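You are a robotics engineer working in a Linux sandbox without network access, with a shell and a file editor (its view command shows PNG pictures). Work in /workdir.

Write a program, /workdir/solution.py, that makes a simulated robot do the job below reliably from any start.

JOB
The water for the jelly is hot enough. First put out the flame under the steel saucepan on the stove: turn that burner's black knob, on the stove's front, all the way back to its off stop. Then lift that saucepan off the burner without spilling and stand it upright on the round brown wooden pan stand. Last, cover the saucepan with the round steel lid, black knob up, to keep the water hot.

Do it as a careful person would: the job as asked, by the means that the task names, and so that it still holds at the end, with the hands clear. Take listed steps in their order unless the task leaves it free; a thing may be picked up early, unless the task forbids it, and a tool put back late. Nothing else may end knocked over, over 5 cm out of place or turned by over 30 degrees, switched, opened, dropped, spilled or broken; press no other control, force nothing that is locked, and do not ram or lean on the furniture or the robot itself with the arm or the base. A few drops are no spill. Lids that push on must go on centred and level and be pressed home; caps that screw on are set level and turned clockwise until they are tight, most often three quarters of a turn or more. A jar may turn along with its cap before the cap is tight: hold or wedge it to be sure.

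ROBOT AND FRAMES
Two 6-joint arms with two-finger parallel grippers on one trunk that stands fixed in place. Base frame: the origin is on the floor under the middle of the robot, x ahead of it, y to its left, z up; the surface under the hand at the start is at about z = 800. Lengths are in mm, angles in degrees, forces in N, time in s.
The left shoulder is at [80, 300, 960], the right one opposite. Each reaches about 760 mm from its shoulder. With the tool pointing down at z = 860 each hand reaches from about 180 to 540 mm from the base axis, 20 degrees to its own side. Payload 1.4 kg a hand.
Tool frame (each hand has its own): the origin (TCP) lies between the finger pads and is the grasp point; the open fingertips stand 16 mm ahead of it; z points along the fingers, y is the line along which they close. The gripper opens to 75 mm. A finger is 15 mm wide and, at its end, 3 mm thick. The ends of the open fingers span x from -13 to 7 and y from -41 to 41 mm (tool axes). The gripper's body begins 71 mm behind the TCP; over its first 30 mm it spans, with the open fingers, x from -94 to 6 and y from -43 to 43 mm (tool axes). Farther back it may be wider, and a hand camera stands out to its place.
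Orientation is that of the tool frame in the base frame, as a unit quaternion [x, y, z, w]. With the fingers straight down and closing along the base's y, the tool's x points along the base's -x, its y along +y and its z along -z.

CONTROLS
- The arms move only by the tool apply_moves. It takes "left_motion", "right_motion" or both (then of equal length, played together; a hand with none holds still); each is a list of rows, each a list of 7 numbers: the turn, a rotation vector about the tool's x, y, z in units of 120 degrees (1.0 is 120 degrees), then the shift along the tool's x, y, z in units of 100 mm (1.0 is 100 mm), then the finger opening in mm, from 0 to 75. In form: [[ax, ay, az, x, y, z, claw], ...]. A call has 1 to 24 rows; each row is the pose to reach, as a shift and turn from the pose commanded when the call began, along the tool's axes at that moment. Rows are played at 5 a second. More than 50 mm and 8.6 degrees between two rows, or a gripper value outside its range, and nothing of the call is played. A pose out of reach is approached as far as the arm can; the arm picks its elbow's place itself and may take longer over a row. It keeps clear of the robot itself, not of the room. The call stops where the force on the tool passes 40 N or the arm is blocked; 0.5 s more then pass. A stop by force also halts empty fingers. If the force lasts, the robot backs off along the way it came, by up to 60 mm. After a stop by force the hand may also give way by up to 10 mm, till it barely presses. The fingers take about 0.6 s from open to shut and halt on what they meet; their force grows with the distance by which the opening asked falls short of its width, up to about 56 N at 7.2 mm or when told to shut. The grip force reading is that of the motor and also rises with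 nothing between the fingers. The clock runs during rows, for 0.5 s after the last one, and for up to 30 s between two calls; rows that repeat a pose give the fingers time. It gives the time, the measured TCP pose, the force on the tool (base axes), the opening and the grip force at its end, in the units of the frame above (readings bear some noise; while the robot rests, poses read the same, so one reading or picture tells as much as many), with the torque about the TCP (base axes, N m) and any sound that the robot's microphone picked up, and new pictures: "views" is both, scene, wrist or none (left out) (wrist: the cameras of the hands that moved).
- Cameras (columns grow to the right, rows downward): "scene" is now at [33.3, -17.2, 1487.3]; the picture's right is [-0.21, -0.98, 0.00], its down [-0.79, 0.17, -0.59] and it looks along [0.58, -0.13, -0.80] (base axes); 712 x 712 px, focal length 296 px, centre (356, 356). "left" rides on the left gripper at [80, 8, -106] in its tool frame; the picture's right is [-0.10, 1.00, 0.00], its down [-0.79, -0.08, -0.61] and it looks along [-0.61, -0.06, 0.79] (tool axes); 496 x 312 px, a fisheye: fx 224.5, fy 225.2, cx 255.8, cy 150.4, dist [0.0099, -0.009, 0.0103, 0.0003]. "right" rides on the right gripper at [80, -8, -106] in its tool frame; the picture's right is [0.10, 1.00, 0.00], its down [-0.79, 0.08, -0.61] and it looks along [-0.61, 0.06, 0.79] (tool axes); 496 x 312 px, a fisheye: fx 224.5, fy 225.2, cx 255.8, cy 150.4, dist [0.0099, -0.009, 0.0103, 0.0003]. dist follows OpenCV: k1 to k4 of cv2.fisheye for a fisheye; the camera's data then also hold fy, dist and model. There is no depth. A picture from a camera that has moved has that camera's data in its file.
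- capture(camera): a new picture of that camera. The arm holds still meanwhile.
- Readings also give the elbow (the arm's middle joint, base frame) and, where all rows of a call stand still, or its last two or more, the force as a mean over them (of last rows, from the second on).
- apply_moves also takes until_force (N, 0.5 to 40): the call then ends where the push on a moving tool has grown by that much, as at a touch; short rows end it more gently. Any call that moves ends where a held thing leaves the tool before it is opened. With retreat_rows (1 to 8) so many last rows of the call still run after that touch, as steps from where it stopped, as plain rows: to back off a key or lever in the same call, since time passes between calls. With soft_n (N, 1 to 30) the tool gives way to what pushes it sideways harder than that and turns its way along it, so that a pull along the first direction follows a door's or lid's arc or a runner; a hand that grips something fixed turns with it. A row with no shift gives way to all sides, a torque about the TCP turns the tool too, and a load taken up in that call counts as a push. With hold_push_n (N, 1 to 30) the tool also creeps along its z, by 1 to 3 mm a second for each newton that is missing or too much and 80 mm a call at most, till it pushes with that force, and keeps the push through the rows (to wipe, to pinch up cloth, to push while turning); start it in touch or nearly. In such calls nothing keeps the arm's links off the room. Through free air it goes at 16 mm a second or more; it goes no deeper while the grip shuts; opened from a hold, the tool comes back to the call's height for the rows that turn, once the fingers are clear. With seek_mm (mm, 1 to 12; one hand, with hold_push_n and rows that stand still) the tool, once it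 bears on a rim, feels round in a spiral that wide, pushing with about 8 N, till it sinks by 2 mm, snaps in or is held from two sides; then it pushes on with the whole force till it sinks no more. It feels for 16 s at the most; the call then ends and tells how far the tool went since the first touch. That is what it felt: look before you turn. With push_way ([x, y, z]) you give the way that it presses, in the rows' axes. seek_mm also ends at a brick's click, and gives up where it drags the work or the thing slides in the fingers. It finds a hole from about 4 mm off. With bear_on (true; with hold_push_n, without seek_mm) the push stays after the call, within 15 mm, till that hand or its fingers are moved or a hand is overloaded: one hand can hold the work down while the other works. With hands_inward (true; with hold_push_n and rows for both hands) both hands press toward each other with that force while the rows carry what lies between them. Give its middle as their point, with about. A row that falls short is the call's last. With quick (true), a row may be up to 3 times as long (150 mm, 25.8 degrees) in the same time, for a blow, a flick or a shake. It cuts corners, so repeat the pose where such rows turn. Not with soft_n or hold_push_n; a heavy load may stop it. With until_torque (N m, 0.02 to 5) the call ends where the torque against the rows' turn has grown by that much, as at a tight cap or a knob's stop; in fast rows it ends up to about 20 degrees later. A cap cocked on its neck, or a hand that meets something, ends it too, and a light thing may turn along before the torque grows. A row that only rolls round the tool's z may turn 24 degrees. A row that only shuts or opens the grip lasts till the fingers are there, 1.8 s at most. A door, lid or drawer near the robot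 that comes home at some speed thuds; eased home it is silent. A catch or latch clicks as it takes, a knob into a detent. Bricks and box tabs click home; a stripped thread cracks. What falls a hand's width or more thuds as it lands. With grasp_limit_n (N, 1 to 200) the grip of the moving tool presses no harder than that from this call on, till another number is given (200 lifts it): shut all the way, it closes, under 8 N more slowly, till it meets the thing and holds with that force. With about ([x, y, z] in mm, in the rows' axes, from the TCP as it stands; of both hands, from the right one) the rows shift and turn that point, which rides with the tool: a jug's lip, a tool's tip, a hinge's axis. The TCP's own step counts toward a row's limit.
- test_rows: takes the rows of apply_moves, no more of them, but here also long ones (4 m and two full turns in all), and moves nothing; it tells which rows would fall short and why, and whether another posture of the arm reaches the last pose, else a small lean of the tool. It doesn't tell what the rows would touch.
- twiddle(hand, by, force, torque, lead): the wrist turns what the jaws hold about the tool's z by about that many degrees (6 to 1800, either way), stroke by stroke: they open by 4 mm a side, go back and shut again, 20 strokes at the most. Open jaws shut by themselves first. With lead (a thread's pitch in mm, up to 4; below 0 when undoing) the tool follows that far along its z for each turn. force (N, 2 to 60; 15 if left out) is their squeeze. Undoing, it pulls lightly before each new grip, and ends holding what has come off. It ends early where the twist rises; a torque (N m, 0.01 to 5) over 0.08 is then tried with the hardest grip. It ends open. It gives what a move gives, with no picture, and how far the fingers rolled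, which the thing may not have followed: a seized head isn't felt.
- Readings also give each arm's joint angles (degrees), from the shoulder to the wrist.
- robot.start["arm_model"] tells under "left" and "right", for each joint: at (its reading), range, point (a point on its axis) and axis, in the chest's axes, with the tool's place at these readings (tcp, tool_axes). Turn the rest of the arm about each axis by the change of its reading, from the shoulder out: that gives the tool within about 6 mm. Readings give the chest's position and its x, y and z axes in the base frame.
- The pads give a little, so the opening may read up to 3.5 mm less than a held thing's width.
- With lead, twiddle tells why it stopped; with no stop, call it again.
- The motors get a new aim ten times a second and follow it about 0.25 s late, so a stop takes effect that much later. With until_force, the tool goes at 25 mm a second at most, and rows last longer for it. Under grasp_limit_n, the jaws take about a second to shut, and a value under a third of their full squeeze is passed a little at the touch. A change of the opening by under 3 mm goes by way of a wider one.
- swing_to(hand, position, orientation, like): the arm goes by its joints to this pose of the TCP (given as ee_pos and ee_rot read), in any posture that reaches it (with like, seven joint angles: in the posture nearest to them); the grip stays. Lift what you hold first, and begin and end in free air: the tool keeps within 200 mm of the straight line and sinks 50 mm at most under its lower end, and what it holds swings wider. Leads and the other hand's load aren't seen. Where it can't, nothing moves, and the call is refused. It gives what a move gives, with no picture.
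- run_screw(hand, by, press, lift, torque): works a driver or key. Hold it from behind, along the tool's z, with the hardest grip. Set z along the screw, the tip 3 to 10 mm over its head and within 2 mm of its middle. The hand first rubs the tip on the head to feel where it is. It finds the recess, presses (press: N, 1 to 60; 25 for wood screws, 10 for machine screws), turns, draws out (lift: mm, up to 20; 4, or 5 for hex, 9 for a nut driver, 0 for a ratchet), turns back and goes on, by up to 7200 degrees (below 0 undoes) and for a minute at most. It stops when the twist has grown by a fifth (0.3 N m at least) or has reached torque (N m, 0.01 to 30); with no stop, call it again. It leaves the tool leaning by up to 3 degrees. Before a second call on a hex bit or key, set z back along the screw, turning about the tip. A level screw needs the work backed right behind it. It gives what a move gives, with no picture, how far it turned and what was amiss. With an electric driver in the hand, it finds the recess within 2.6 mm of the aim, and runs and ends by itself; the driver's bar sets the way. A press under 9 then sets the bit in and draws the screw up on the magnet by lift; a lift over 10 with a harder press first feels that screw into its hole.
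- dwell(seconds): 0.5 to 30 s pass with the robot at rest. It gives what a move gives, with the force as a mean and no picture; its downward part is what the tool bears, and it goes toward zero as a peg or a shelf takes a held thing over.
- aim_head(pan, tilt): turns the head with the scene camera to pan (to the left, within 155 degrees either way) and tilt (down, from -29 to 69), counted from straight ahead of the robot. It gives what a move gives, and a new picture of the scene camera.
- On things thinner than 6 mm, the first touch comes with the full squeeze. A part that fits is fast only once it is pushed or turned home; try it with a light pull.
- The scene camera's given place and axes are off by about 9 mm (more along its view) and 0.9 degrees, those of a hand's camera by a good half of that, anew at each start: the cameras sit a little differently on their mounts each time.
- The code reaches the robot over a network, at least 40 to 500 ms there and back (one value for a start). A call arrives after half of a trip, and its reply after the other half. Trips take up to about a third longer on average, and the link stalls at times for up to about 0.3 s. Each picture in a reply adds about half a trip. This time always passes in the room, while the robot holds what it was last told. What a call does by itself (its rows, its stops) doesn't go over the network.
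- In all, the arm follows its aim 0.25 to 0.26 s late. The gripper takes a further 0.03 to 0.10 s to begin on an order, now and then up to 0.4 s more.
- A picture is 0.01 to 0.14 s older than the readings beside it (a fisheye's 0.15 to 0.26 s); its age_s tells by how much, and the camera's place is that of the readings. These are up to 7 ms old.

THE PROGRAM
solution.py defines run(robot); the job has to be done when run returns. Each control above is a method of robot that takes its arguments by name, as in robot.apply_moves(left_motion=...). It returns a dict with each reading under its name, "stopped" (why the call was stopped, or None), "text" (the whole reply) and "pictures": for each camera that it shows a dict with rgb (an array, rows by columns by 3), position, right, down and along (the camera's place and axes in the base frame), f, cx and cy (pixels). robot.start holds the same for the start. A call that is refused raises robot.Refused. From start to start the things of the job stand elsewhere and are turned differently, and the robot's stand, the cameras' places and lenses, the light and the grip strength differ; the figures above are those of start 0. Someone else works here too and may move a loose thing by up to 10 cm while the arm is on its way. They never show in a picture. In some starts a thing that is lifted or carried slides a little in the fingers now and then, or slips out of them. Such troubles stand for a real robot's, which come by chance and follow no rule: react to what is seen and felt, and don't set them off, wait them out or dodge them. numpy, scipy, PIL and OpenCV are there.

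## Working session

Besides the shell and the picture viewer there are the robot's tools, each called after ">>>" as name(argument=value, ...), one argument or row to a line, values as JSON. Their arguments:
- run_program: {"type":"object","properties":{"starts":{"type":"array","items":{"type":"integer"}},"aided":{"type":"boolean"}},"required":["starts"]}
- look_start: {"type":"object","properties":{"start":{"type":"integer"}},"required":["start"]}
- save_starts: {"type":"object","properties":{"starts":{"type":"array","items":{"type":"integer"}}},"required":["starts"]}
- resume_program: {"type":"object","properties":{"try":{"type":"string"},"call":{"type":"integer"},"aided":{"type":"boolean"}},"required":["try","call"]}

Start 0 reads:
t: 0.0
left_ee_pos: [394.8, 301.4, 888.7]
left_ee_rot: [0.002, 1.0, 0.002, -0.004]
left_wrist_force: [-0.5, -0.3, -0.5]
left_moment: [0.02, 0.01, -0.01]
left_finger_gap: 75.1
left_gripper_force: 0.0
left_joint angles: [0.0, 26.5, 0.0, 92.8, 61.2, 90.4, -0.2]
left_elbow: [198.1, 300.1, 1195.7]
right_ee_pos: [397.2, -301.0, 884.2]
right_ee_rot: [-0.003, 1.0, -0.003, 0.0]
right_wrist_force: [-0.1, -1.2, 1.0]
right_moment: [0.02, 0.0, 0.0]
right_finger_gap: 75.1
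right_gripper_force: 0.0
right_joint angles: [0.0, 26.8, 0.0, 93.3, 59.9, 90.3, -0.3]
right_elbow: [198.9, -300.2, 1196.2]
chest position: [-0.0, -0.0, 960.1]
chest axes: [[1.0, 0.0, 0.0], [0.0, 1.0, 0.0], [0.0, 0.0, 1.0]]
head pan, tilt: [-12.3, 53.5]
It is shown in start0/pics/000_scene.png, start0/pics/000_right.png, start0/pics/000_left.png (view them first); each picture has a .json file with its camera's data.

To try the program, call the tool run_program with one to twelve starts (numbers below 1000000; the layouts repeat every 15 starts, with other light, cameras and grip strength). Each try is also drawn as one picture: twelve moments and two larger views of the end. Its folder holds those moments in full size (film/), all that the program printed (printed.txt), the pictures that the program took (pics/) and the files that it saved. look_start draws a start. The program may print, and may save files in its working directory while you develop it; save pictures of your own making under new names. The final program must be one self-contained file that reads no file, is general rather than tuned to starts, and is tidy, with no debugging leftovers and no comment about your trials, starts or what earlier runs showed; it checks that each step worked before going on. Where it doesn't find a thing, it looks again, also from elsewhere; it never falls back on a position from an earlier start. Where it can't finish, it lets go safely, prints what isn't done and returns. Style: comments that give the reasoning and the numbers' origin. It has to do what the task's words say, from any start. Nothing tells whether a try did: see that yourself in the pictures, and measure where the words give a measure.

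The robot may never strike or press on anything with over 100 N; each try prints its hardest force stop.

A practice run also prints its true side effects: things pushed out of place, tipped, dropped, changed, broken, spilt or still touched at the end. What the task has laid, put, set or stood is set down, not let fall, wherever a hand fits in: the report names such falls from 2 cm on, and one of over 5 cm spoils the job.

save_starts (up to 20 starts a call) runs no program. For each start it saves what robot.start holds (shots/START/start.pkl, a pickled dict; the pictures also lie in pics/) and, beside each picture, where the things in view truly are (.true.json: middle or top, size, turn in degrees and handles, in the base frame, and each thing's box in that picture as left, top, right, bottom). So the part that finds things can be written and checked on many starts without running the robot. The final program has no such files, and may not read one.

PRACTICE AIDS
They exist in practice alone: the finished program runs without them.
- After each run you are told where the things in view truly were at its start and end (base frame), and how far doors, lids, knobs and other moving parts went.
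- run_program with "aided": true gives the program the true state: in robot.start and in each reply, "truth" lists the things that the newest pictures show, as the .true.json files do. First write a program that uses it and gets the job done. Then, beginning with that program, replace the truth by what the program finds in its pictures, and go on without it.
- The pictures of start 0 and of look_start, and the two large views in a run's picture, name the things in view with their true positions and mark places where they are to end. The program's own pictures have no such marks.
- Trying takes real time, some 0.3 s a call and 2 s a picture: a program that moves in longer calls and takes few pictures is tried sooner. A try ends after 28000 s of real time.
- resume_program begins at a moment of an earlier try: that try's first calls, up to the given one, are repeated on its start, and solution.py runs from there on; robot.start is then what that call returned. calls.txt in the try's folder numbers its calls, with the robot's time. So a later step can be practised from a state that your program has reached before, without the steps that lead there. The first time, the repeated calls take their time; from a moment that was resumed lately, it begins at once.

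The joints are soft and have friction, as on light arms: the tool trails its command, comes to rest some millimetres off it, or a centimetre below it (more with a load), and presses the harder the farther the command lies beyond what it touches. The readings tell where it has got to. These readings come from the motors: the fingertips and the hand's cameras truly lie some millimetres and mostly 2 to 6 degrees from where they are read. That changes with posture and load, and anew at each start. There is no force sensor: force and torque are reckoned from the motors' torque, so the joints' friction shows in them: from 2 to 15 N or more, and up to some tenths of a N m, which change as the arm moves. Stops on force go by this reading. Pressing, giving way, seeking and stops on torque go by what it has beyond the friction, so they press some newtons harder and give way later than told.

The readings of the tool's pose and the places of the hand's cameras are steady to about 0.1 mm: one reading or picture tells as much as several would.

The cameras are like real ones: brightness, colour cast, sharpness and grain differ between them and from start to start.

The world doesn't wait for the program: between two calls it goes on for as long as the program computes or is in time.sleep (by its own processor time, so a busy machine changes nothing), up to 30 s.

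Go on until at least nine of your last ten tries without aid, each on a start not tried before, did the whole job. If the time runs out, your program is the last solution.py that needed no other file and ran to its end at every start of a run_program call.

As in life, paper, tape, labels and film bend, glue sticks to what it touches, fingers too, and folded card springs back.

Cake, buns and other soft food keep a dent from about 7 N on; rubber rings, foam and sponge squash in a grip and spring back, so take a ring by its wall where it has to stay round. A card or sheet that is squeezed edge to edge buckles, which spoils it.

```bash
cd /workdir; ls -laR . | head -50; cat start0/pics/*.json; nproc; free -g; python3 -c "import cv2, numpy, scipy; print(cv2.__version__, numpy.__version__, scipy.__version__)"; pip list 2>/dev/null
```

```text
.:
total 16
drwxr-xr-x  4 agent agent 4096 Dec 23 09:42 .
drwxr-xr-x 22 root  root  4096 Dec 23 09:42 ..
drwxr-xr-x  2 agent agent 4096 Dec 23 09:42 pics
drwxr-xr-x  3 agent agent 4096 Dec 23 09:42 start0

./pics:
total 8
drwxr-xr-x 2 agent agent 4096 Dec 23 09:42 .
drwxr-xr-x 4 agent agent 4096 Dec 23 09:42 ..

./start0:
total 12
drwxr-xr-x 3 agent agent 4096 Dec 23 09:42 .
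drwxr-xr-x 4 agent agent 4096 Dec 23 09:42 ..
drwxr-xr-x 2 agent agent 4096 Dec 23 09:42 pics

./start0/pics:
total 1160
drwxr-xr-x 2 agent agent   4096 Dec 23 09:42 .
drwxr-xr-x 3 agent agent   4096 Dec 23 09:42 ..
-rw-r--r-- 1 agent agent    269 Jan  1  1970 000_left.json
-rw-r--r-- 1 agent agent 226367 Jan  1  1970 000_left.png
-rw-r--r-- 1 agent agent    271 Jan  1  1970 000_right.json
-rw-r--r-- 1 agent agent 221832 Jan  1  1970 000_right.png
-rw-r--r-- 1 agent agent    195 Jan  1  1970 000_scene.json
-rw-r--r-- 1 agent agent 711801 Jan  1  1970 000_scene.png
{"position": [316.4, 309.1, 996.0], "right": [0.1014, 0.9949, 0.0066], "down": [0.7905, -0.0846, 0.6066], "along": [0.604, -0.0563, -0.795], "f": 224.5, "cx": 255.8, "cy": 150.4, "fy": 225.2, "dist": [0.0099, -0.009, 0.0103, 0.0003], "model": "fisheye", "age_s": 0.211}{"position": [318.1, -307.9, 990.6], "right": [-0.1016, 0.9949, -0.0043], "down": [0.7854, 0.0829, 0.6134], "along": [0.6106, 0.059, -0.7897], "f": 224.5, "cx": 255.8, "cy": 150.4, "fy": 225.2, "dist": [0.0099, -0.009, 0.0103, 0.0003], "model": "fisheye", "age_s": 0.229}{"position": [33.3, -17.2, 1487.3], "right": [-0.2129, -0.9771, 0.0], "down": [-0.7855, 0.1711, -0.5947], "along": [0.5811, -0.1266, -0.804], "f": 296.3, "cx": 356.0, "cy": 356.0, "age_s": 0.018}2
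               total        used        free      shared  buff/cache   available
Mem:               3           0           3           0           0           3
Swap:              0           0           0
4.12.0 2.3.5 1.16.1
```

View /workdir/start0/pics/000_scene.png

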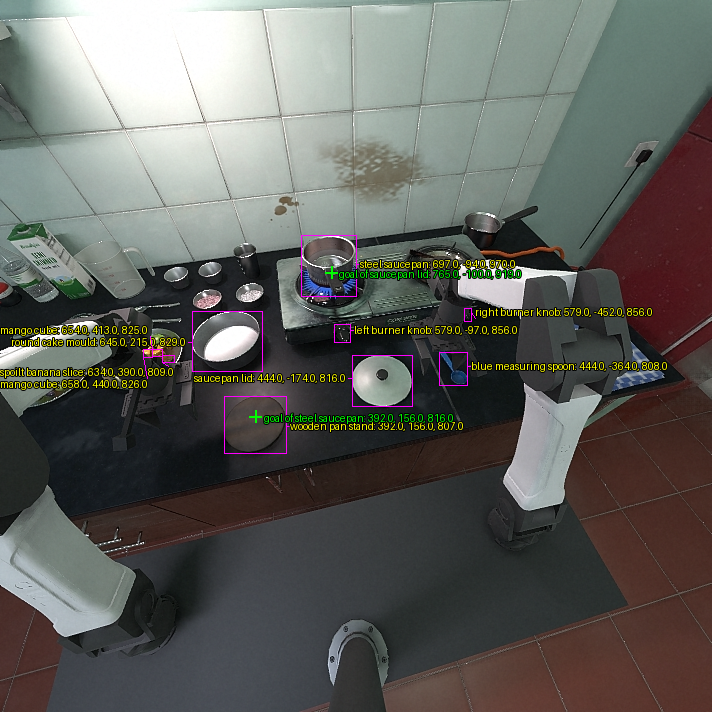

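View /workdir/start0/pics/000_right.png

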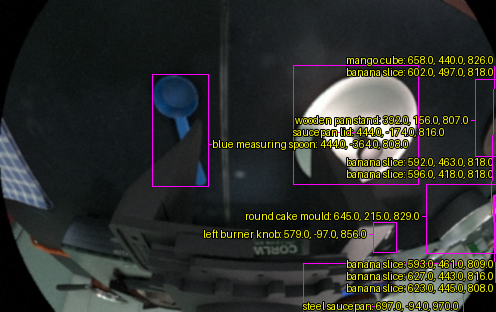

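View /workdir/start0/pics/000_left.png

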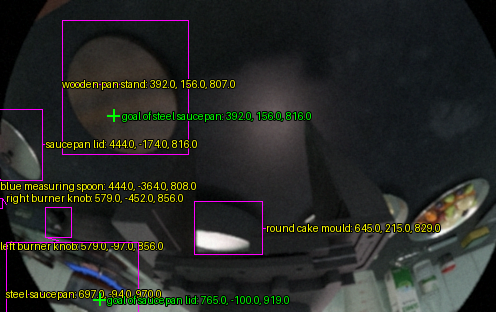

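>>> save_starts(
  starts=[0,1,2,3,4,5,6,7,8,9,10,11,12,13,14,15,16,17,18,19],
)

```text
shots/0: start.pkl, pics/000_scene.true.json, pics/000_right.true.json, pics/000_left.true.json
shots/1: start.pkl, pics/000_scene.true.json, pics/000_right.true.json, pics/000_left.true.json
shots/2: start.pkl, pics/000_scene.true.json, pics/000_right.true.json, pics/000_left.true.json
shots/3: start.pkl, pics/000_scene.true.json, pics/000_right.true.json, pics/000_left.true.json
shots/4: start.pkl, pics/000_scene.true.json, pics/000_right.true.json, pics/000_left.true.json
shots/5: start.pkl, pics/000_scene.true.json, pics/000_right.true.json, pics/000_left.true.json
shots/6: start.pkl, pics/000_scene.true.json, pics/000_right.true.json, pics/000_left.true.json
shots/7: start.pkl, pics/000_scene.true.json, pics/000_right.true.json, pics/000_left.true.json
shots/8: start.pkl, pics/000_scene.true.json, pics/000_right.true.json, pics/000_left.true.json
shots/9: start.pkl, pics/000_scene.true.json, pics/000_right.true.json, pics/000_left.true.json
shots/10: start.pkl, pics/000_scene.true.json, pics/000_right.true.json, pics/000_left.true.json
shots/11: start.pkl, pics/000_scene.true.json, pics/000_right.true.json, pics/000_left.true.json
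shots/12: start.pkl, pics/000_scene.true.json, pics/000_right.true.json, pics/000_left.true.json
shots/13: start.pkl, pics/000_scene.true.json, pics/000_right.true.json, pics/000_left.true.json
shots/14: start.pkl, pics/000_scene.true.json, pics/000_right.true.json, pics/000_left.true.json
shots/15: start.pkl, pics/000_scene.true.json, pics/000_right.true.json, pics/000_left.true.json
shots/16: start.pkl, pics/000_scene.true.json, pics/000_right.true.json, pics/000_left.true.json
shots/17: start.pkl, pics/000_scene.true.json, pics/000_right.true.json, pics/000_left.true.json
shots/18: start.pkl, pics/000_scene.true.json, pics/000_right.true.json, pics/000_left.true.json
shots/19: start.pkl, pics/000_scene.true.json, pics/000_right.true.json, pics/000_left.true.json
```

```bash
cd /workdir; ls -R shots/0; cat shots/0/pics/000_scene.true.json; python3 -c "
import pickle
d=pickle.load(open('shots/0/start.pkl','rb'))
for k,v in d.items():
    if k=='pictures':
        for c,p in v.items():
            print(c,{a:(b if a!='rgb' else b.shape) for a,b in p.items()})
    else: print(k,':',v)
"
```

```text
shots/0:
pics
start.pkl

shots/0/pics:
000_left.json
000_left.png
000_left.true.json
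000_right.json
000_right.png
000_right.true.json
000_scene.json
000_scene.png
000_scene.true.json
{"time_s": 0.0, "things": [{"name": "left burner knob", "centre": [579.0, -97.0, 856.0], "handles": [[563.0, -97.0, 856.0]], "moves": "turns", "axis": [-1.0, 0.0, 0.0], "pivot": [595.0, -97.0, 856.0], "now": 90.0, "shut_open": [0.0, 140.0], "box": [334, 324, 350, 342]}, {"name": "steel saucepan", "centre": [697.0, -94.0, 970.0], "size": [286.0, 147.0, 115.0], "yaw": 175.0, "tilt": 0, "foot_top_z": [912.0, 1027.0], "handles": [[616.0, -93.0, 1006.0]], "box": [301, 235, 356, 296]}, {"name": "wooden pan stand", "centre": [392.0, 156.0, 807.0], "size": [144.0, 144.0, 13.0], "yaw": 94.0, "tilt": 0, "foot_top_z": [800.0, 813.0], "box": [224, 396, 286, 453]}, {"name": "saucepan lid", "centre": [444.0, -174.0, 816.0], "size": [156.0, 156.0, 33.0], "yaw": -114.0, "tilt": 0, "foot_top_z": [800.0, 833.0], "handles": [[444.0, -174.0, 827.0]], "box": [352, 355, 412, 406]}, {"name": "blue measuring spoon", "centre": [444.0, -364.0, 808.0], "size": [133.0, 40.0, 17.0], "yaw": 7.0, "tilt": 0, "foot_top_z": [800.0, 817.0], "box": [439, 352, 467, 385]}, {"name": "right burner knob", "centre": [579.0, -452.0, 856.0], "handles": [[563.0, -452.0, 856.0]], "moves": "turns", "axis": [-1.0, 0.0, 0.0], "pivot": [595.0, -452.0, 856.0], "now": 0.0, "shut_open": [0.0, 140.0], "box": [464, 308, 471, 321]}, {"name": "banana slice", "centre": [596.0, 418.0, 818.0], "size": [30.0, 31.0, 10.0], "yaw": -41.0, "tilt": 2, "foot_top_z": [813.0, 824.0]}, {"name": "banana slice", "centre": [592.0, 463.0, 818.0], "size": [27.0, 28.0, 11.0], "yaw": -84.0, "tilt": 2, "foot_top_z": [812.0, 824.0]}, {"name": "banana slice", "centre": [593.0, 461.0, 809.0], "size": [28.0, 29.0, 9.0], "yaw": -76.0, "tilt": 0, "foot_top_z":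 [804.0, 813.0]}, {"name": "spoilt banana slice", "centre": [634.0, 390.0, 809.0], "size": [30.0, 29.0, 11.0], "yaw": 96.0, "tilt": 0, "foot_top_z": [804.0, 815.0], "box": [162, 355, 174, 362]}, {"name": "round cake mould", "centre": [645.0, 215.0, 829.0], "size": [176.0, 176.0, 58.0], "yaw": -90.0, "tilt": 0, "foot_top_z": [800.0, 858.0], "box": [192, 311, 262, 371]}, {"name": "banana slice", "centre": [627.0, 443.0, 816.0], "size": [30.0, 28.0, 9.0], "yaw": -34.0, "tilt": 2, "foot_top_z": [811.0, 821.0]}, {"name": "banana slice", "centre": [623.0, 445.0, 808.0], "size": [31.0, 33.0, 8.0], "yaw": -27.0, "tilt": 0, "foot_top_z": [804.0, 812.0]}, {"name": "mango cube", "centre": [654.0, 413.0, 825.0], "size": [20.0, 22.0, 13.0], "yaw": -153.0, "tilt": 6, "foot_top_z": [818.0, 833.0], "box": [152, 349, 162, 356]}, {"name": "banana slice", "centre": [602.0, 497.0, 818.0], "size": [27.0, 29.0, 9.0], "yaw": 30.0, "tilt": 2, "foot_top_z": [813.0, 823.0]}, {"name": "mango cube", "centre": [658.0, 440.0, 826.0], "size": [26.0, 22.0, 18.0], "yaw": 87.0, "tilt": 6, "foot_top_z": [816.0, 836.0], "box": [143, 349, 152, 357]}]}stopped : None
text : t: 0.0
left_ee_pos: [394.8, 301.4, 888.7]
left_ee_rot: [0.002, 1.0, 0.002, -0.004]
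left_wrist_force: [-0.5, -0.3, -0.5]
left_moment: [0.02, 0.01, -0.01]
left_finger_gap: 75.1
left_gripper_force: 0.0
left_joint angles: [0.0, 26.5, 0.0, 92.8, 61.2, 90.4, -0.2]
left_elbow: [198.1, 300.1, 1195.7]
right_ee_pos: [397.2, -301.0, 884.2]
right_ee_rot: [-0.003, 1.0, -0.003, 0.0]
right_wrist_force: [-0.1, -1.2, 1.0]
right_moment: [0.02, 0.0, 0.0]
right_finger_gap: 75.1
right_gripper_force: 0.0
right_joint angles: [0.0, 26.8, 0.0, 93.3, 59.9, 90.3, -0.3]
right_elbow: [198.9, -300.2, 1196.2]
chest position: [-0.0, -0.0, 960.1]
chest axes: [[1.0, 0.0, 0.0], [0.0, 1.0, 0.0], [0.0, 0.0, 1.0]]
head pan, tilt: [-12.3, 53.5]
t : 0.0
left_ee_pos : [394.8, 301.4, 888.7]
left_ee_rot : [0.002, 1.0, 0.002, -0.004]
left_wrist_force : [-0.5, -0.3, -0.5]
left_moment : [0.02, 0.01, -0.01]
left_finger_gap : 75.1
left_gripper_force : 0.0
left_joint angles : [0.0, 26.5, 0.0, 92.8, 61.2, 90.4, -0.2]
left_elbow : [198.1, 300.1, 1195.7]
right_ee_pos : [397.2, -301.0, 884.2]
right_ee_rot : [-0.003, 1.0, -0.003, 0.0]
right_wrist_force : [-0.1, -1.2, 1.0]
right_moment : [0.02, 0.0, 0.0]
right_finger_gap : 75.1
right_gripper_force : 0.0
right_joint angles : [0.0, 26.8, 0.0, 93.3, 59.9, 90.3, -0.3]
right_elbow : [198.9, -300.2, 1196.2]
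chest position : [-0.0, -0.0, 960.1]
chest axes : [[1.0, 0.0, 0.0], [0.0, 1.0, 0.0], [0.0, 0.0, 1.0]]
head pan, tilt : [-12.3, 53.5]
scene {'position': array([  33.3,  -17.2, 1487.3]), 'right': array([-0.2129, -0.9771,  0.    ]), 'down': array([-0.7855,  0.1711, -0.5947]), 'along': array([ 0.5811, -0.1266, -0.804 ]), 'f': 296.3, 'cx': 356.0, 'cy': 356.0, 'age_s': 0.018, 'rgb': (712, 712, 3)}
right {'position': array([ 318.1, -307.9,  990.6]), 'right': array([-0.1016,  0.9949, -0.0043]), 'down': array([0.7854, 0.0829, 0.6134]), 'along': array([ 0.6106,  0.059 , -0.7897]), 'f': 224.5, 'cx': 255.8, 'cy': 150.4, 'fy': 225.2, 'dist': array([ 0.0099, -0.009 ,  0.0103,  0.0003]), 'model': 'fisheye', 'age_s': 0.229, 'rgb': (312, 496, 3)}
left {'position': array([316.4, 309.1, 996. ]), 'right': array([0.1014, 0.9949, 0.0066]), 'down': array([ 0.7905, -0.0846,  0.6066]), 'along': array([ 0.604 , -0.0563, -0.795 ]), 'f': 224.5, 'cx': 255.8, 'cy': 150.4, 'fy': 225.2, 'dist': array([ 0.0099, -0.009 ,  0.0103,  0.0003]), 'model': 'fisheye', 'age_s': 0.211, 'rgb': (312, 496, 3)}
arm_model : {'left': {'at': [-0.04, 26.5, 0.0, 92.81, 61.17, 90.35, -0.25], 'range': [[-148.0, 173.0], [-88.0, 118.0], [0.0, 0.0], [2.0, 175.0], [-88.0, 88.0], [2.0, 178.0], [-118.0, 118.0]], 'point': [[60.0, 300.0, -40.9], [80.0, 300.0, 0.0], [80.0, 300.0, 0.0], [197.8, 300.1, 236.3], [440.8, 300.2, 168.6], [479.7, 300.3, 94.3], [439.9, 300.5, 59.3]], 'axis': [[0.0, 0.0, -1.0], [-0.0007, 1.0, 0.0], [0.0, 0.0, 0.0], [-0.0007, 1.0, 0.0], [-0.0007, 1.0, 0.0], [1.0, 0.0007, -0.0085], [0.0085, -0.0061, 0.9999]], 'slides': [False, False, False, False, False, False, False], 'tcp': [394.8, 301.4, -71.3], 'tool_axes': [[-1.0, 0.0036, 0.0085], [0.0037, 1.0, 0.0061], [-0.0085, 0.0061, -0.9999]]}, 'right': {'at': [0.01, 26.83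, 0.0, 93.28, 59.9, 90.3, -0.26], 'range': [[-148.0, 173.0], [-88.0, 118.0], [0.0, 0.0], [2.0, 175.0], [-88.0, 88.0], [2.0, 178.0], [-118.0, 118.0]], 'point': [[60.0, -300.0, -40.9], [80.0, -300.0, 0.0], [80.0, -300.0, 0.0], [199.1, -299.9, 235.6], [441.2, -299.9, 164.6], [480.7, -299.9, 90.6], [441.2, -300.1, 55.3]], 'axis': [[0.0, 0.0, 1.0], [-0.0002, 1.0, 0.0], [0.0, 0.0, 0.0], [-0.0002, 1.0, 0.0], [-0.0002, 1.0, 0.0], [-1.0, -0.0002, 0.0001], [-0.0001, -0.0052, -1.0]], 'slides': [False, False, False, False, False, False, False], 'tcp': [397.2, -301.0, -75.7], 'tool_axes': [[-1.0, -0.0047, 0.0001], [-0.0047, 1.0, -0.0052], [-0.0001, -0.0052, -1.0]]}}
```

```bash
cd /workdir; python3 -c "
import json,pickle
for s in range(20):
    d=pickle.load(open(f'shots/{s}/start.pkl','rb'))
    print('---',s,d['left_ee_pos'],d['right_ee_pos'],d['head pan, tilt'],d['chest position'],d['pictures']['scene']['position'],d['pictures']['scene']['f'],d['pictures']['left']['f'])
    seen=set()
    for c in ['scene','left','right']:
      t=json.load(open(f'shots/{s}/pics/000_{c}.true.json'))
      for th in t['things']:
        n=th['name']
        if 'slice' in n or 'cube' in n or n in seen: continue
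        seen.add(n)
        print('   ',n,th['centre'],th.get('size',''),th.get('yaw',''),th.get('foot_top_z',''),th.get('handles',''),th.get('now',''),th.get('axis',''),th.get('pivot',''))
"
```

```text
--- 0 [394.8, 301.4, 888.7] [397.2, -301.0, 884.2] [-12.3, 53.5] [-0.0, -0.0, 960.1] [  33.3  -17.2 1487.3] 296.3 224.5
    left burner knob [579.0, -97.0, 856.0]    [[563.0, -97.0, 856.0]] 90.0 [-1.0, 0.0, 0.0] [595.0, -97.0, 856.0]
    steel saucepan [697.0, -94.0, 970.0] [286.0, 147.0, 115.0] 175.0 [912.0, 1027.0] [[616.0, -93.0, 1006.0]]   
    wooden pan stand [392.0, 156.0, 807.0] [144.0, 144.0, 13.0] 94.0 [800.0, 813.0]    
    saucepan lid [444.0, -174.0, 816.0] [156.0, 156.0, 33.0] -114.0 [800.0, 833.0] [[444.0, -174.0, 827.0]]   
    blue measuring spoon [444.0, -364.0, 808.0] [133.0, 40.0, 17.0] 7.0 [800.0, 817.0]    
    right burner knob [579.0, -452.0, 856.0]    [[563.0, -452.0, 856.0]] 0.0 [-1.0, 0.0, 0.0] [595.0, -452.0, 856.0]
    round cake mould [645.0, 215.0, 829.0] [176.0, 176.0, 58.0] -90.0 [800.0, 858.0]    
--- 1 [396.9, 299.2, 884.4] [395.4, -300.7, 884.3] [-11.3, 54.8] [0.0, -0.0, 960.1] [  32.1  -15.5 1485.4] 280.9 224.5
    left burner knob [579.0, 3.0, 856.0]    [[563.0, 3.0, 856.0]] 90.0 [-1.0, 0.0, 0.0] [595.0, 3.0, 856.0]
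    steel saucepan [697.0, 6.0, 970.0] [286.0, 147.0, 115.0] 175.0 [912.0, 1027.0] [[616.0, 7.0, 1006.0]]   
    wooden pan stand [348.0, -16.0, 807.0] [144.0, 144.0, 13.0] -95.0 [800.0, 813.0]    
    saucepan lid [430.0, -186.0, 816.0] [156.0, 156.0, 33.0] -91.0 [800.0, 833.0] [[430.0, -186.0, 827.0]]   
    blue measuring spoon [444.0, -322.0, 808.0] [133.0, 40.0, 17.0] 7.0 [800.0, 817.0]    
    right burner knob [579.0, -352.0, 856.0]    [[563.0, -352.0, 856.0]] 0.0 [-1.0, 0.0, 0.0] [595.0, -352.0, 856.0]
    round cake mould [645.0, 315.0, 829.0] [176.0, 176.0, 58.0] -90.0 [800.0, 858.0]    
    drip tray [757.0, -351.0, 884.0] [166.0, 166.0, 16.0] -90.0 [876.0, 893.0]    
    burner head [757.0, -351.0, 884.0] [82.0, 82.0, 38.0] -90.0 [865.0, 903.0]    
    pan support [757.0, -351.0, 901.0] [206.0, 206.0, 22.0] -90.0 [890.0, 912.0]    
--- 2 [397.6, 299.8, 885.9] [394.3, -300.9, 884.9] [8.8, 54.8] [0.2, -0.0, 960.0] [  32.8   12.3 1485.5] 344.7 224.5
    left burner knob [629.0, -147.0, 856.0]    [[613.0, -147.0, 856.0]] 90.0 [-1.0, 0.0, 0.0] [645.0, -147.0, 856.0]
    steel saucepan [747.0, -144.0, 970.0] [286.0, 147.0, 115.0] 175.0 [912.0, 1027.0] [[666.0, -143.0, 1006.0]]   
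    wooden pan stand [405.0, 237.0, 807.0] [144.0, 144.0, 13.0] 59.0 [800.0, 813.0]    
    saucepan lid [400.0, -111.0, 816.0] [156.0, 156.0, 33.0] 131.0 [800.0, 833.0] [[400.0, -111.0, 827.0]]   
    blue measuring spoon [494.0, -285.0, 808.0] [133.0, 40.0, 17.0] 7.0 [800.0, 817.0]    
    right burner knob [629.0, -502.0, 856.0]    [[613.0, -502.0, 856.0]] 0.0 [-1.0, 0.0, 0.0] [645.0, -502.0, 856.0]
--- 3 [394.2, 302.7, 889.8] [397.6, -303.1, 884.5] [24.6, 54.8] [-0.1, -0.0, 959.9] [  26.5   33.1 1485.4] 354.7 224.5
    left burner knob [579.0, 53.0, 856.0]    [[563.0, 53.0, 856.0]] 90.0 [-1.0, 0.0, 0.0] [595.0, 53.0, 856.0]
    steel saucepan [697.0, 56.0, 970.0] [286.0, 147.0, 115.0] 175.0 [912.0, 1027.0] [[616.0, 57.0, 1006.0]]   
    wooden pan stand [418.0, 345.0, 807.0] [144.0, 144.0, 13.0] -20.0 [800.0, 813.0]    
    saucepan lid [464.0, 108.0, 816.0] [156.0, 156.0, 33.0] 175.0 [800.0, 833.0] [[464.0, 108.0, 827.0]]   
    blue measuring spoon [444.0, -144.0, 808.0] [133.0, 40.0, 17.0] 7.0 [800.0, 817.0]    
    right burner knob [579.0, -302.0, 856.0]    [[563.0, -302.0, 856.0]] 0.0 [-1.0, 0.0, 0.0] [595.0, -302.0, 856.0]
    round cake mould [645.0, 365.0, 829.0] [176.0, 176.0, 58.0] -90.0 [800.0, 858.0]    
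    tea towel [448.0, -638.0, 803.0]       
    drip tray [757.0, -301.0, 884.0] [166.0, 166.0, 16.0] -90.0 [876.0, 893.0]    
    burner head [757.0, -301.0, 884.0] [82.0, 82.0, 38.0] -90.0 [865.0, 903.0]    
    pan support [757.0, -301.0, 901.0] [206.0, 206.0, 22.0] -90.0 [890.0, 912.0]    
--- 4 [398.4, 299.8, 885.8] [397.1, -302.0, 884.4] [-17.9, 52.1] [-0.1, -0.1, 959.8] [  32.8  -25.5 1489.3] 296.4 224.5
    left burner knob [579.0, 3.0, 856.0]    [[563.0, 3.0, 856.0]] 90.0 [-1.0, 0.0, 0.0] [595.0, 3.0, 856.0]
    steel saucepan [697.0, 6.0, 970.0] [286.0, 147.0, 115.0] 175.0 [912.0, 1027.0] [[616.0, 7.0, 1006.0]]   
    wooden pan stand [406.0, -8.0, 807.0] [144.0, 144.0, 13.0] -64.0 [800.0, 813.0]    
    saucepan lid [400.0, -284.0, 816.0] [156.0, 156.0, 33.0] -90.0 [800.0, 833.0] [[400.0, -284.0, 827.0]]   
    blue measuring spoon [444.0, -417.0, 808.0] [133.0, 40.0, 17.0] 7.0 [800.0, 817.0]    
    right burner knob [579.0, -352.0, 856.0]    [[563.0, -352.0, 856.0]] 0.0 [-1.0, 0.0, 0.0] [595.0, -352.0, 856.0]
    round cake mould [645.0, 315.0, 829.0] [176.0, 176.0, 58.0] -90.0 [800.0, 858.0]    
--- 5 [397.0, 302.5, 885.0] [397.3, -298.8, 884.2] [1.5, 48.7] [-0.0, 0.1, 960.1] [  40.6    2.2 1494.3] 295.0 224.5
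    left burner knob [529.0, 53.0, 856.0]    [[513.0, 53.0, 856.0]] 90.0 [-1.0, 0.0, 0.0] [545.0, 53.0, 856.0]
    steel saucepan [647.0, 56.0, 970.0] [286.0, 147.0, 115.0] 175.0 [912.0, 1027.0] [[566.0, 57.0, 1006.0]]   
    wooden pan stand [424.0, 79.0, 807.0] [144.0, 144.0, 13.0] -102.0 [800.0, 813.0]    
    saucepan lid [346.0, -119.0, 816.0] [156.0, 156.0, 33.0] 100.0 [800.0, 833.0] [[346.0, -119.0, 827.0]]   
    blue measuring spoon [394.0, -315.0, 808.0] [133.0, 40.0, 17.0] 7.0 [800.0, 817.0]    
    right burner knob [529.0, -302.0, 856.0]    [[513.0, -302.0, 856.0]] 0.0 [-1.0, 0.0, 0.0] [545.0, -302.0, 856.0]
    round cake mould [595.0, 365.0, 829.0] [176.0, 176.0, 58.0] -90.0 [800.0, 858.0]    
    drip tray [707.0, -301.0, 884.0] [166.0, 166.0, 16.0] -90.0 [876.0, 893.0]    
    burner head [707.0, -301.0, 884.0] [82.0, 82.0, 38.0] -90.0 [865.0, 903.0]    
    pan support [707.0, -301.0, 901.0] [206.0, 206.0, 22.0] -90.0 [890.0, 912.0]    
--- 6 [398.1, 300.9, 885.1] [397.3, -298.1, 884.3] [-0.1, 54.7] [-0.1, 0.0, 959.9] [ 3.3800e+01 -2.0000e-01  1.4856e+03] 358.2 224.5
    left burner knob [579.0, -197.0, 856.0]    [[563.0, -197.0, 856.0]] 90.0 [-1.0, 0.0, 0.0] [595.0, -197.0, 856.0]
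    steel saucepan [697.0, -194.0, 970.0] [286.0, 147.0, 115.0] 175.0 [912.0, 1027.0] [[616.0, -193.0, 1006.0]]   
    wooden pan stand [368.0, 200.0, 807.0] [144.0, 144.0, 13.0] -138.0 [800.0, 813.0]    
    saucepan lid [427.0, -129.0, 816.0] [156.0, 156.0, 33.0] 63.0 [800.0, 833.0] [[427.0, -129.0, 827.0]]   
    blue measuring spoon [444.0, -291.0, 808.0] [133.0, 40.0, 17.0] 7.0 [800.0, 817.0]    
--- 7 [396.7, 300.2, 886.1] [398.6, -298.1, 885.6] [6.5, 45.9] [0.1, -0.2, 960.1] [  42.9   10.  1498.6] 271.7 224.5
    left burner knob [579.0, 3.0, 856.0]    [[563.0, 3.0, 856.0]] 90.0 [-1.0, 0.0, 0.0] [595.0, 3.0, 856.0]
    steel saucepan [697.0, 6.0, 970.0] [286.0, 147.0, 115.0] 175.0 [912.0, 1027.0] [[616.0, 7.0, 1006.0]]   
    wooden pan stand [409.0, 231.0, 807.0] [144.0, 144.0, 13.0] 106.0 [800.0, 813.0]    
    saucepan lid [422.0, -4.0, 816.0] [156.0, 156.0, 33.0] 133.0 [800.0, 833.0] [[422.0, -4.0, 827.0]]   
    blue measuring spoon [444.0, -154.0, 808.0] [133.0, 40.0, 17.0] 7.0 [800.0, 817.0]    
    right burner knob [579.0, -352.0, 856.0]    [[563.0, -352.0, 856.0]] 0.0 [-1.0, 0.0, 0.0] [595.0, -352.0, 856.0]
    round cake mould [645.0, 315.0, 829.0] [176.0, 176.0, 58.0] -90.0 [800.0, 858.0]    
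    drip tray [757.0, -351.0, 884.0] [166.0, 166.0, 16.0] -90.0 [876.0, 893.0]    
    burner head [757.0, -351.0, 884.0] [82.0, 82.0, 38.0] -90.0 [865.0, 903.0]    
--- 8 [396.8, 302.6, 885.4] [397.4, -302.9, 884.5] [-9.6, 54.9] [-0.1, 0.1, 960.0] [  32.4  -13.3 1485.3] 304.7 224.5
    left burner knob [579.0, 3.0, 856.0]    [[563.0, 3.0, 856.0]] 90.0 [-1.0, 0.0, 0.0] [595.0, 3.0, 856.0]
    steel saucepan [697.0, 6.0, 970.0] [286.0, 147.0, 115.0] 175.0 [912.0, 1027.0] [[616.0, 7.0, 1006.0]]   
    wooden pan stand [360.0, 78.0, 807.0] [144.0, 144.0, 13.0] 131.0 [800.0, 813.0]    
    saucepan lid [426.0, -167.0, 816.0] [156.0, 156.0, 33.0] -86.0 [800.0, 833.0] [[426.0, -167.0, 827.0]]   
    blue measuring spoon [444.0, -330.0, 808.0] [133.0, 40.0, 17.0] 7.0 [800.0, 817.0]    
    right burner knob [579.0, -352.0, 856.0]    [[563.0, -352.0, 856.0]] 0.0 [-1.0, 0.0, 0.0] [595.0, -352.0, 856.0]
    round cake mould [645.0, 315.0, 829.0] [176.0, 176.0, 58.0] -90.0 [800.0, 858.0]    
    drip tray [757.0, -351.0, 884.0] [166.0, 166.0, 16.0] -90.0 [876.0, 893.0]    
    burner head [757.0, -351.0, 884.0] [82.0, 82.0, 38.0] -90.0 [865.0, 903.0]    
--- 9 [398.4, 299.5, 887.0] [398.6, -300.7, 884.6] [13.8, 49.4] [-0.1, 0.0, 959.9] [  37.4   20.5 1493.3] 330.2 224.5
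    left burner knob [579.0, 3.0, 856.0]    [[563.0, 3.0, 856.0]] 90.0 [-1.0, 0.0, 0.0] [595.0, 3.0, 856.0]
    steel saucepan [697.0, 6.0, 970.0] [286.0, 147.0, 115.0] 175.0 [912.0, 1027.0] [[616.0, 7.0, 1006.0]]   
    wooden pan stand [456.0, 198.0, 807.0] [144.0, 144.0, 13.0] -5.0 [800.0, 813.0]    
    saucepan lid [405.0, 12.0, 816.0] [156.0, 156.0, 33.0] 168.0 [800.0, 833.0] [[405.0, 12.0, 827.0]]   
    blue measuring spoon [401.0, -232.0, 808.0] [133.0, 40.0, 17.0] 7.0 [800.0, 817.0]    
    right burner knob [579.0, -352.0, 856.0]    [[563.0, -352.0, 856.0]] 0.0 [-1.0, 0.0, 0.0] [595.0, -352.0, 856.0]
    round cake mould [645.0, 315.0, 829.0] [176.0, 176.0, 58.0] -90.0 [800.0, 858.0]    
    drip tray [757.0, -351.0, 884.0] [166.0, 166.0, 16.0] -90.0 [876.0, 893.0]    
    burner head [757.0, -351.0, 884.0] [82.0, 82.0, 38.0] -90.0 [865.0, 903.0]    
--- 10 [398.1, 301.2, 885.5] [397.6, -298.8, 884.5] [-2.5, 54.8] [-0.0, 0.1, 960.1] [  33.5   -3.4 1485.4] 332.3 224.5
    left burner knob [579.0, 3.0, 856.0]    [[563.0, 3.0, 856.0]] 90.0 [-1.0, 0.0, 0.0] [595.0, 3.0, 856.0]
    steel saucepan [697.0, 6.0, 970.0] [286.0, 147.0, 115.0] 175.0 [912.0, 1027.0] [[616.0, 7.0, 1006.0]]   
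    wooden pan stand [349.0, 198.0, 807.0] [144.0, 144.0, 13.0] -13.0 [800.0, 813.0]    
    saucepan lid [470.0, -107.0, 816.0] [156.0, 156.0, 33.0] 134.0 [800.0, 833.0] [[470.0, -107.0, 827.0]]   
    blue measuring spoon [444.0, -276.0, 808.0] [133.0, 40.0, 17.0] 7.0 [800.0, 817.0]    
    right burner knob [579.0, -352.0, 856.0]    [[563.0, -352.0, 856.0]] 0.0 [-1.0, 0.0, 0.0] [595.0, -352.0, 856.0]
    round cake mould [645.0, 315.0, 829.0] [176.0, 176.0, 58.0] -90.0 [800.0, 858.0]    
    drip tray [757.0, -351.0, 884.0] [166.0, 166.0, 16.0] -90.0 [876.0, 893.0]    
    burner head [757.0, -351.0, 884.0] [82.0, 82.0, 38.0] -90.0 [865.0, 903.0]    
--- 11 [396.7, 300.2, 885.1] [398.1, -299.1, 884.4] [18.1, 58.5] [0.1, 0.2, 960.0] [  25.3   23.4 1480.5] 268.3 224.5
    left burner knob [579.0, 53.0, 856.0]    [[563.0, 53.0, 856.0]] 90.0 [-1.0, 0.0, 0.0] [595.0, 53.0, 856.0]
    steel saucepan [697.0, 56.0, 970.0] [286.0, 147.0, 115.0] 175.0 [912.0, 1027.0] [[616.0, 57.0, 1006.0]]   
    wooden pan stand [392.0, 219.0, 807.0] [144.0, 144.0, 13.0] -15.0 [800.0, 813.0]    
    saucepan lid [374.0, -78.0, 816.0] [156.0, 156.0, 33.0] 82.0 [800.0, 833.0] [[374.0, -78.0, 827.0]]   
    blue measuring spoon [444.0, -255.0, 808.0] [133.0, 40.0, 17.0] 7.0 [800.0, 817.0]    
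    right burner knob [579.0, -302.0, 856.0]    [[563.0, -302.0, 856.0]] 0.0 [-1.0, 0.0, 0.0] [595.0, -302.0, 856.0]
    round cake mould [645.0, 365.0, 829.0] [176.0, 176.0, 58.0] -90.0 [800.0, 858.0]    
    tea towel [448.0, -638.0, 803.0]       
    drip tray [757.0, -301.0, 884.0] [166.0, 166.0, 16.0] -90.0 [876.0, 893.0]    
    burner head [757.0, -301.0, 884.0] [82.0, 82.0, 38.0] -90.0 [865.0, 903.0]    
    pan support [757.0, -301.0, 901.0] [206.0, 206.0, 22.0] -90.0 [890.0, 912.0]    
--- 12 [397.9, 299.5, 885.4] [394.6, -298.8, 884.3] [8.6, 53.3] [-0.1, 0.1, 960.0] [  34.5   12.1 1487.5] 273.3 224.5
    left burner knob [579.0, 3.0, 856.0]    [[563.0, 3.0, 856.0]] 90.0 [-1.0, 0.0, 0.0] [595.0, 3.0, 856.0]
    steel saucepan [697.0, 6.0, 970.0] [286.0, 147.0, 115.0] 175.0 [912.0, 1027.0] [[616.0, 7.0, 1006.0]]   
    wooden pan stand [383.0, 130.0, 807.0] [144.0, 144.0, 13.0] 30.0 [800.0, 813.0]    
    saucepan lid [467.0, -176.0, 816.0] [156.0, 156.0, 33.0] -4.0 [800.0, 833.0] [[467.0, -176.0, 827.0]]   
    blue measuring spoon [444.0, -323.0, 808.0] [133.0, 40.0, 17.0] 7.0 [800.0, 817.0]    
    right burner knob [579.0, -352.0, 856.0]    [[563.0, -352.0, 856.0]] 0.0 [-1.0, 0.0, 0.0] [595.0, -352.0, 856.0]
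    round cake mould [645.0, 315.0, 829.0] [176.0, 176.0, 58.0] -90.0 [800.0, 858.0]    
    drip tray [757.0, -351.0, 884.0] [166.0, 166.0, 16.0] -90.0 [876.0, 893.0]    
    burner head [757.0, -351.0, 884.0] [82.0, 82.0, 38.0] -90.0 [865.0, 903.0]    
    pan support [757.0, -351.0, 901.0] [206.0, 206.0, 22.0] -90.0 [890.0, 912.0]    
--- 13 [398.4, 297.6, 885.8] [398.2, -302.9, 884.7] [-3.4, 48.5] [0.1, 0.0, 959.8] [  40.7   -5.1 1494.5] 367.5 224.5
    left burner knob [629.0, -247.0, 856.0]    [[613.0, -247.0, 856.0]] 90.0 [-1.0, 0.0, 0.0] [645.0, -247.0, 856.0]
    steel saucepan [747.0, -244.0, 970.0] [286.0, 147.0, 115.0] 175.0 [912.0, 1027.0] [[666.0, -243.0, 1006.0]]   
    wooden pan stand [444.0, 198.0, 807.0] [144.0, 144.0, 13.0] -106.0 [800.0, 813.0]    
    saucepan lid [401.0, -92.0, 816.0] [156.0, 156.0, 33.0] 141.0 [800.0, 833.0] [[401.0, -92.0, 827.0]]   
    blue measuring spoon [494.0, -329.0, 808.0] [133.0, 40.0, 17.0] 7.0 [800.0, 817.0]    
    steel plate of cut fruit [705.0, 305.0, 809.0] [204.0, 204.0, 18.0] -90.0 [800.0, 818.0]    
--- 14 [396.7, 298.8, 885.2] [397.6, -299.4, 884.4] [-9.4, 54.5] [0.1, 0.2, 959.9] [  33.   -13.2 1485.8] 346.1 224.5
    left burner knob [579.0, 3.0, 856.0]    [[563.0, 3.0, 856.0]] 90.0 [-1.0, 0.0, 0.0] [595.0, 3.0, 856.0]
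    steel saucepan [697.0, 6.0, 970.0] [286.0, 147.0, 115.0] 175.0 [912.0, 1027.0] [[616.0, 7.0, 1006.0]]   
    wooden pan stand [441.0, 97.0, 807.0] [144.0, 144.0, 13.0] -147.0 [800.0, 813.0]    
    saucepan lid [400.0, -281.0, 816.0] [156.0, 156.0, 33.0] -90.0 [800.0, 833.0] [[400.0, -281.0, 827.0]]   
    blue measuring spoon [444.0, -413.0, 808.0] [133.0, 40.0, 17.0] 7.0 [800.0, 817.0]    
    right burner knob [579.0, -352.0, 856.0]    [[563.0, -352.0, 856.0]] 0.0 [-1.0, 0.0, 0.0] [595.0, -352.0, 856.0]
    round cake mould [645.0, 315.0, 829.0] [176.0, 176.0, 58.0] -90.0 [800.0, 858.0]    
    drip tray [757.0, -351.0, 884.0] [166.0, 166.0, 16.0] -90.0 [876.0, 893.0]    
    burner head [757.0, -351.0, 884.0] [82.0, 82.0, 38.0] -90.0 [865.0, 903.0]    
--- 15 [395.0, 300.4, 888.8] [396.9, -302.2, 884.6] [-3.9, 52.6] [0.0, -0.1, 959.9] [  36.1   -5.6 1488.5] 317.3 224.5
    left burner knob [579.0, -97.0, 856.0]    [[563.0, -97.0, 856.0]] 90.0 [-1.0, 0.0, 0.0] [595.0, -97.0, 856.0]
    steel saucepan [697.0, -94.0, 970.0] [286.0, 147.0, 115.0] 175.0 [912.0, 1027.0] [[616.0, -93.0, 1006.0]]   
    wooden pan stand [392.0, 156.0, 807.0] [144.0, 144.0, 13.0] 94.0 [800.0, 813.0]    
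    saucepan lid [444.0, -174.0, 816.0] [156.0, 156.0, 33.0] -114.0 [800.0, 833.0] [[444.0, -174.0, 827.0]]   
    blue measuring spoon [444.0, -364.0, 808.0] [133.0, 40.0, 17.0] 7.0 [800.0, 817.0]    
    right burner knob [579.0, -452.0, 856.0]    [[563.0, -452.0, 856.0]] 0.0 [-1.0, 0.0, 0.0] [595.0, -452.0, 856.0]
    round cake mould [645.0, 215.0, 829.0] [176.0, 176.0, 58.0] -90.0 [800.0, 858.0]    
--- 16 [396.7, 299.9, 885.3] [394.7, -298.7, 884.7] [-8.6, 57.0] [-0.1, 0.0, 960.0] [  30.1  -11.5 1482.4] 301.2 224.5
    left burner knob [579.0, 3.0, 856.0]    [[563.0, 3.0, 856.0]] 90.0 [-1.0, 0.0, 0.0] [595.0, 3.0, 856.0]
    steel saucepan [697.0, 6.0, 970.0] [286.0, 147.0, 115.0] 175.0 [912.0, 1027.0] [[616.0, 7.0, 1006.0]]   
    wooden pan stand [348.0, -16.0, 807.0] [144.0, 144.0, 13.0] -95.0 [800.0, 813.0]    
    saucepan lid [430.0, -186.0, 816.0] [156.0, 156.0, 33.0] -91.0 [800.0, 833.0] [[430.0, -186.0, 827.0]]   
    blue measuring spoon [444.0, -322.0, 808.0] [133.0, 40.0, 17.0] 7.0 [800.0, 817.0]    
    right burner knob [579.0, -352.0, 856.0]    [[563.0, -352.0, 856.0]] 0.0 [-1.0, 0.0, 0.0] [595.0, -352.0, 856.0]
    round cake mould [645.0, 315.0, 829.0] [176.0, 176.0, 58.0] -90.0 [800.0, 858.0]    
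    drip tray [757.0, -351.0, 884.0] [166.0, 166.0, 16.0] -90.0 [876.0, 893.0]    
    burner head [757.0, -351.0, 884.0] [82.0, 82.0, 38.0] -90.0 [865.0, 903.0]    
    pan support [757.0, -351.0, 901.0] [206.0, 206.0, 22.0] -90.0 [890.0, 912.0]    
--- 17 [398.0, 299.8, 886.5] [394.3, -300.8, 885.0] [7.7, 48.2] [-0.1, 0.0, 960.0] [  40.4   11.8 1495.1] 344.5 224.5
    left burner knob [629.0, -147.0, 856.0]    [[613.0, -147.0, 856.0]] 90.0 [-1.0, 0.0, 0.0] [645.0, -147.0, 856.0]
    steel saucepan [747.0, -144.0, 970.0] [286.0, 147.0, 115.0] 175.0 [912.0, 1027.0] [[666.0, -143.0, 1006.0]]   
    wooden pan stand [405.0, 237.0, 807.0] [144.0, 144.0, 13.0] 59.0 [800.0, 813.0]    
    saucepan lid [400.0, -111.0, 816.0] [156.0, 156.0, 33.0] 131.0 [800.0, 833.0] [[400.0, -111.0, 827.0]]   
    blue measuring spoon [494.0, -285.0, 808.0] [133.0, 40.0, 17.0] 7.0 [800.0, 817.0]    
    right burner knob [629.0, -502.0, 856.0]    [[613.0, -502.0, 856.0]] 0.0 [-1.0, 0.0, 0.0] [645.0, -502.0, 856.0]
--- 18 [393.4, 300.2, 889.1] [397.6, -298.4, 884.8] [18.8, 50.4] [0.1, -0.0, 959.9] [  34.3   27.3 1491.8] 320.0 224.5
    left burner knob [579.0, 53.0, 856.0]    [[563.0, 53.0, 856.0]] 90.0 [-1.0, 0.0, 0.0] [595.0, 53.0, 856.0]
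    steel saucepan [697.0, 56.0, 970.0] [286.0, 147.0, 115.0] 175.0 [912.0, 1027.0] [[616.0, 57.0, 1006.0]]   
    wooden pan stand [418.0, 345.0, 807.0] [144.0, 144.0, 13.0] -20.0 [800.0, 813.0]    
    saucepan lid [464.0, 108.0, 816.0] [156.0, 156.0, 33.0] 175.0 [800.0, 833.0] [[464.0, 108.0, 827.0]]   
    blue measuring spoon [444.0, -144.0, 808.0] [133.0, 40.0, 17.0] 7.0 [800.0, 817.0]    
    right burner knob [579.0, -302.0, 856.0]    [[563.0, -302.0, 856.0]] 0.0 [-1.0, 0.0, 0.0] [595.0, -302.0, 856.0]
    round cake mould [645.0, 365.0, 829.0] [176.0, 176.0, 58.0] -90.0 [800.0, 858.0]    
    tea towel [448.0, -638.0, 803.0]       
    drip tray [757.0, -301.0, 884.0] [166.0, 166.0, 16.0] -90.0 [876.0, 893.0]    
    burner head [757.0, -301.0, 884.0] [82.0, 82.0, 38.0] -90.0 [865.0, 903.0]    
    pan support [757.0, -301.0, 901.0] [206.0, 206.0, 22.0] -90.0 [890.0, 912.0]    
--- 19 [397.9, 297.2, 885.3] [397.4, -297.5, 884.4] [-20.6, 53.0] [-0.1, -0.3, 959.9] [  30.5  -28.8 1487.9] 285.0 224.5
    left burner knob [579.0, 3.0, 856.0]    [[563.0, 3.0, 856.0]] 90.0 [-1.0, 0.0, 0.0] [595.0, 3.0, 856.0]
    steel saucepan [697.0, 6.0, 970.0] [286.0, 147.0, 115.0] 175.0 [912.0, 1027.0] [[616.0, 7.0, 1006.0]]   
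    wooden pan stand [406.0, -8.0, 807.0] [144.0, 144.0, 13.0] -64.0 [800.0, 813.0]    
    saucepan lid [400.0, -284.0, 816.0] [156.0, 156.0, 33.0] -90.0 [800.0, 833.0] [[400.0, -284.0, 827.0]]   
    blue measuring spoon [444.0, -417.0, 808.0] [133.0, 40.0, 17.0] 7.0 [800.0, 817.0]    
    right burner knob [579.0, -352.0, 856.0]    [[563.0, -352.0, 856.0]] 0.0 [-1.0, 0.0, 0.0] [595.0, -352.0, 856.0]
    round cake mould [645.0, 315.0, 829.0] [176.0, 176.0, 58.0] -90.0 [800.0, 858.0]    
```

```bash
cd /workdir; mkdir -p dev/img; python3 -c "
from PIL import Image
for k in range(3):
    M=Image.new('RGB',(712*2,400*3))
    for i in range(6):
        s=k*6+i
        im=Image.open(f'shots/{s}/pics/000_scene.png').crop((0,130,712,530))
        M.paste(im,((i%2)*712,(i//2)*400))
    M.save(f'dev/img/m{k}.png')
"
```

```text
(no output)
```

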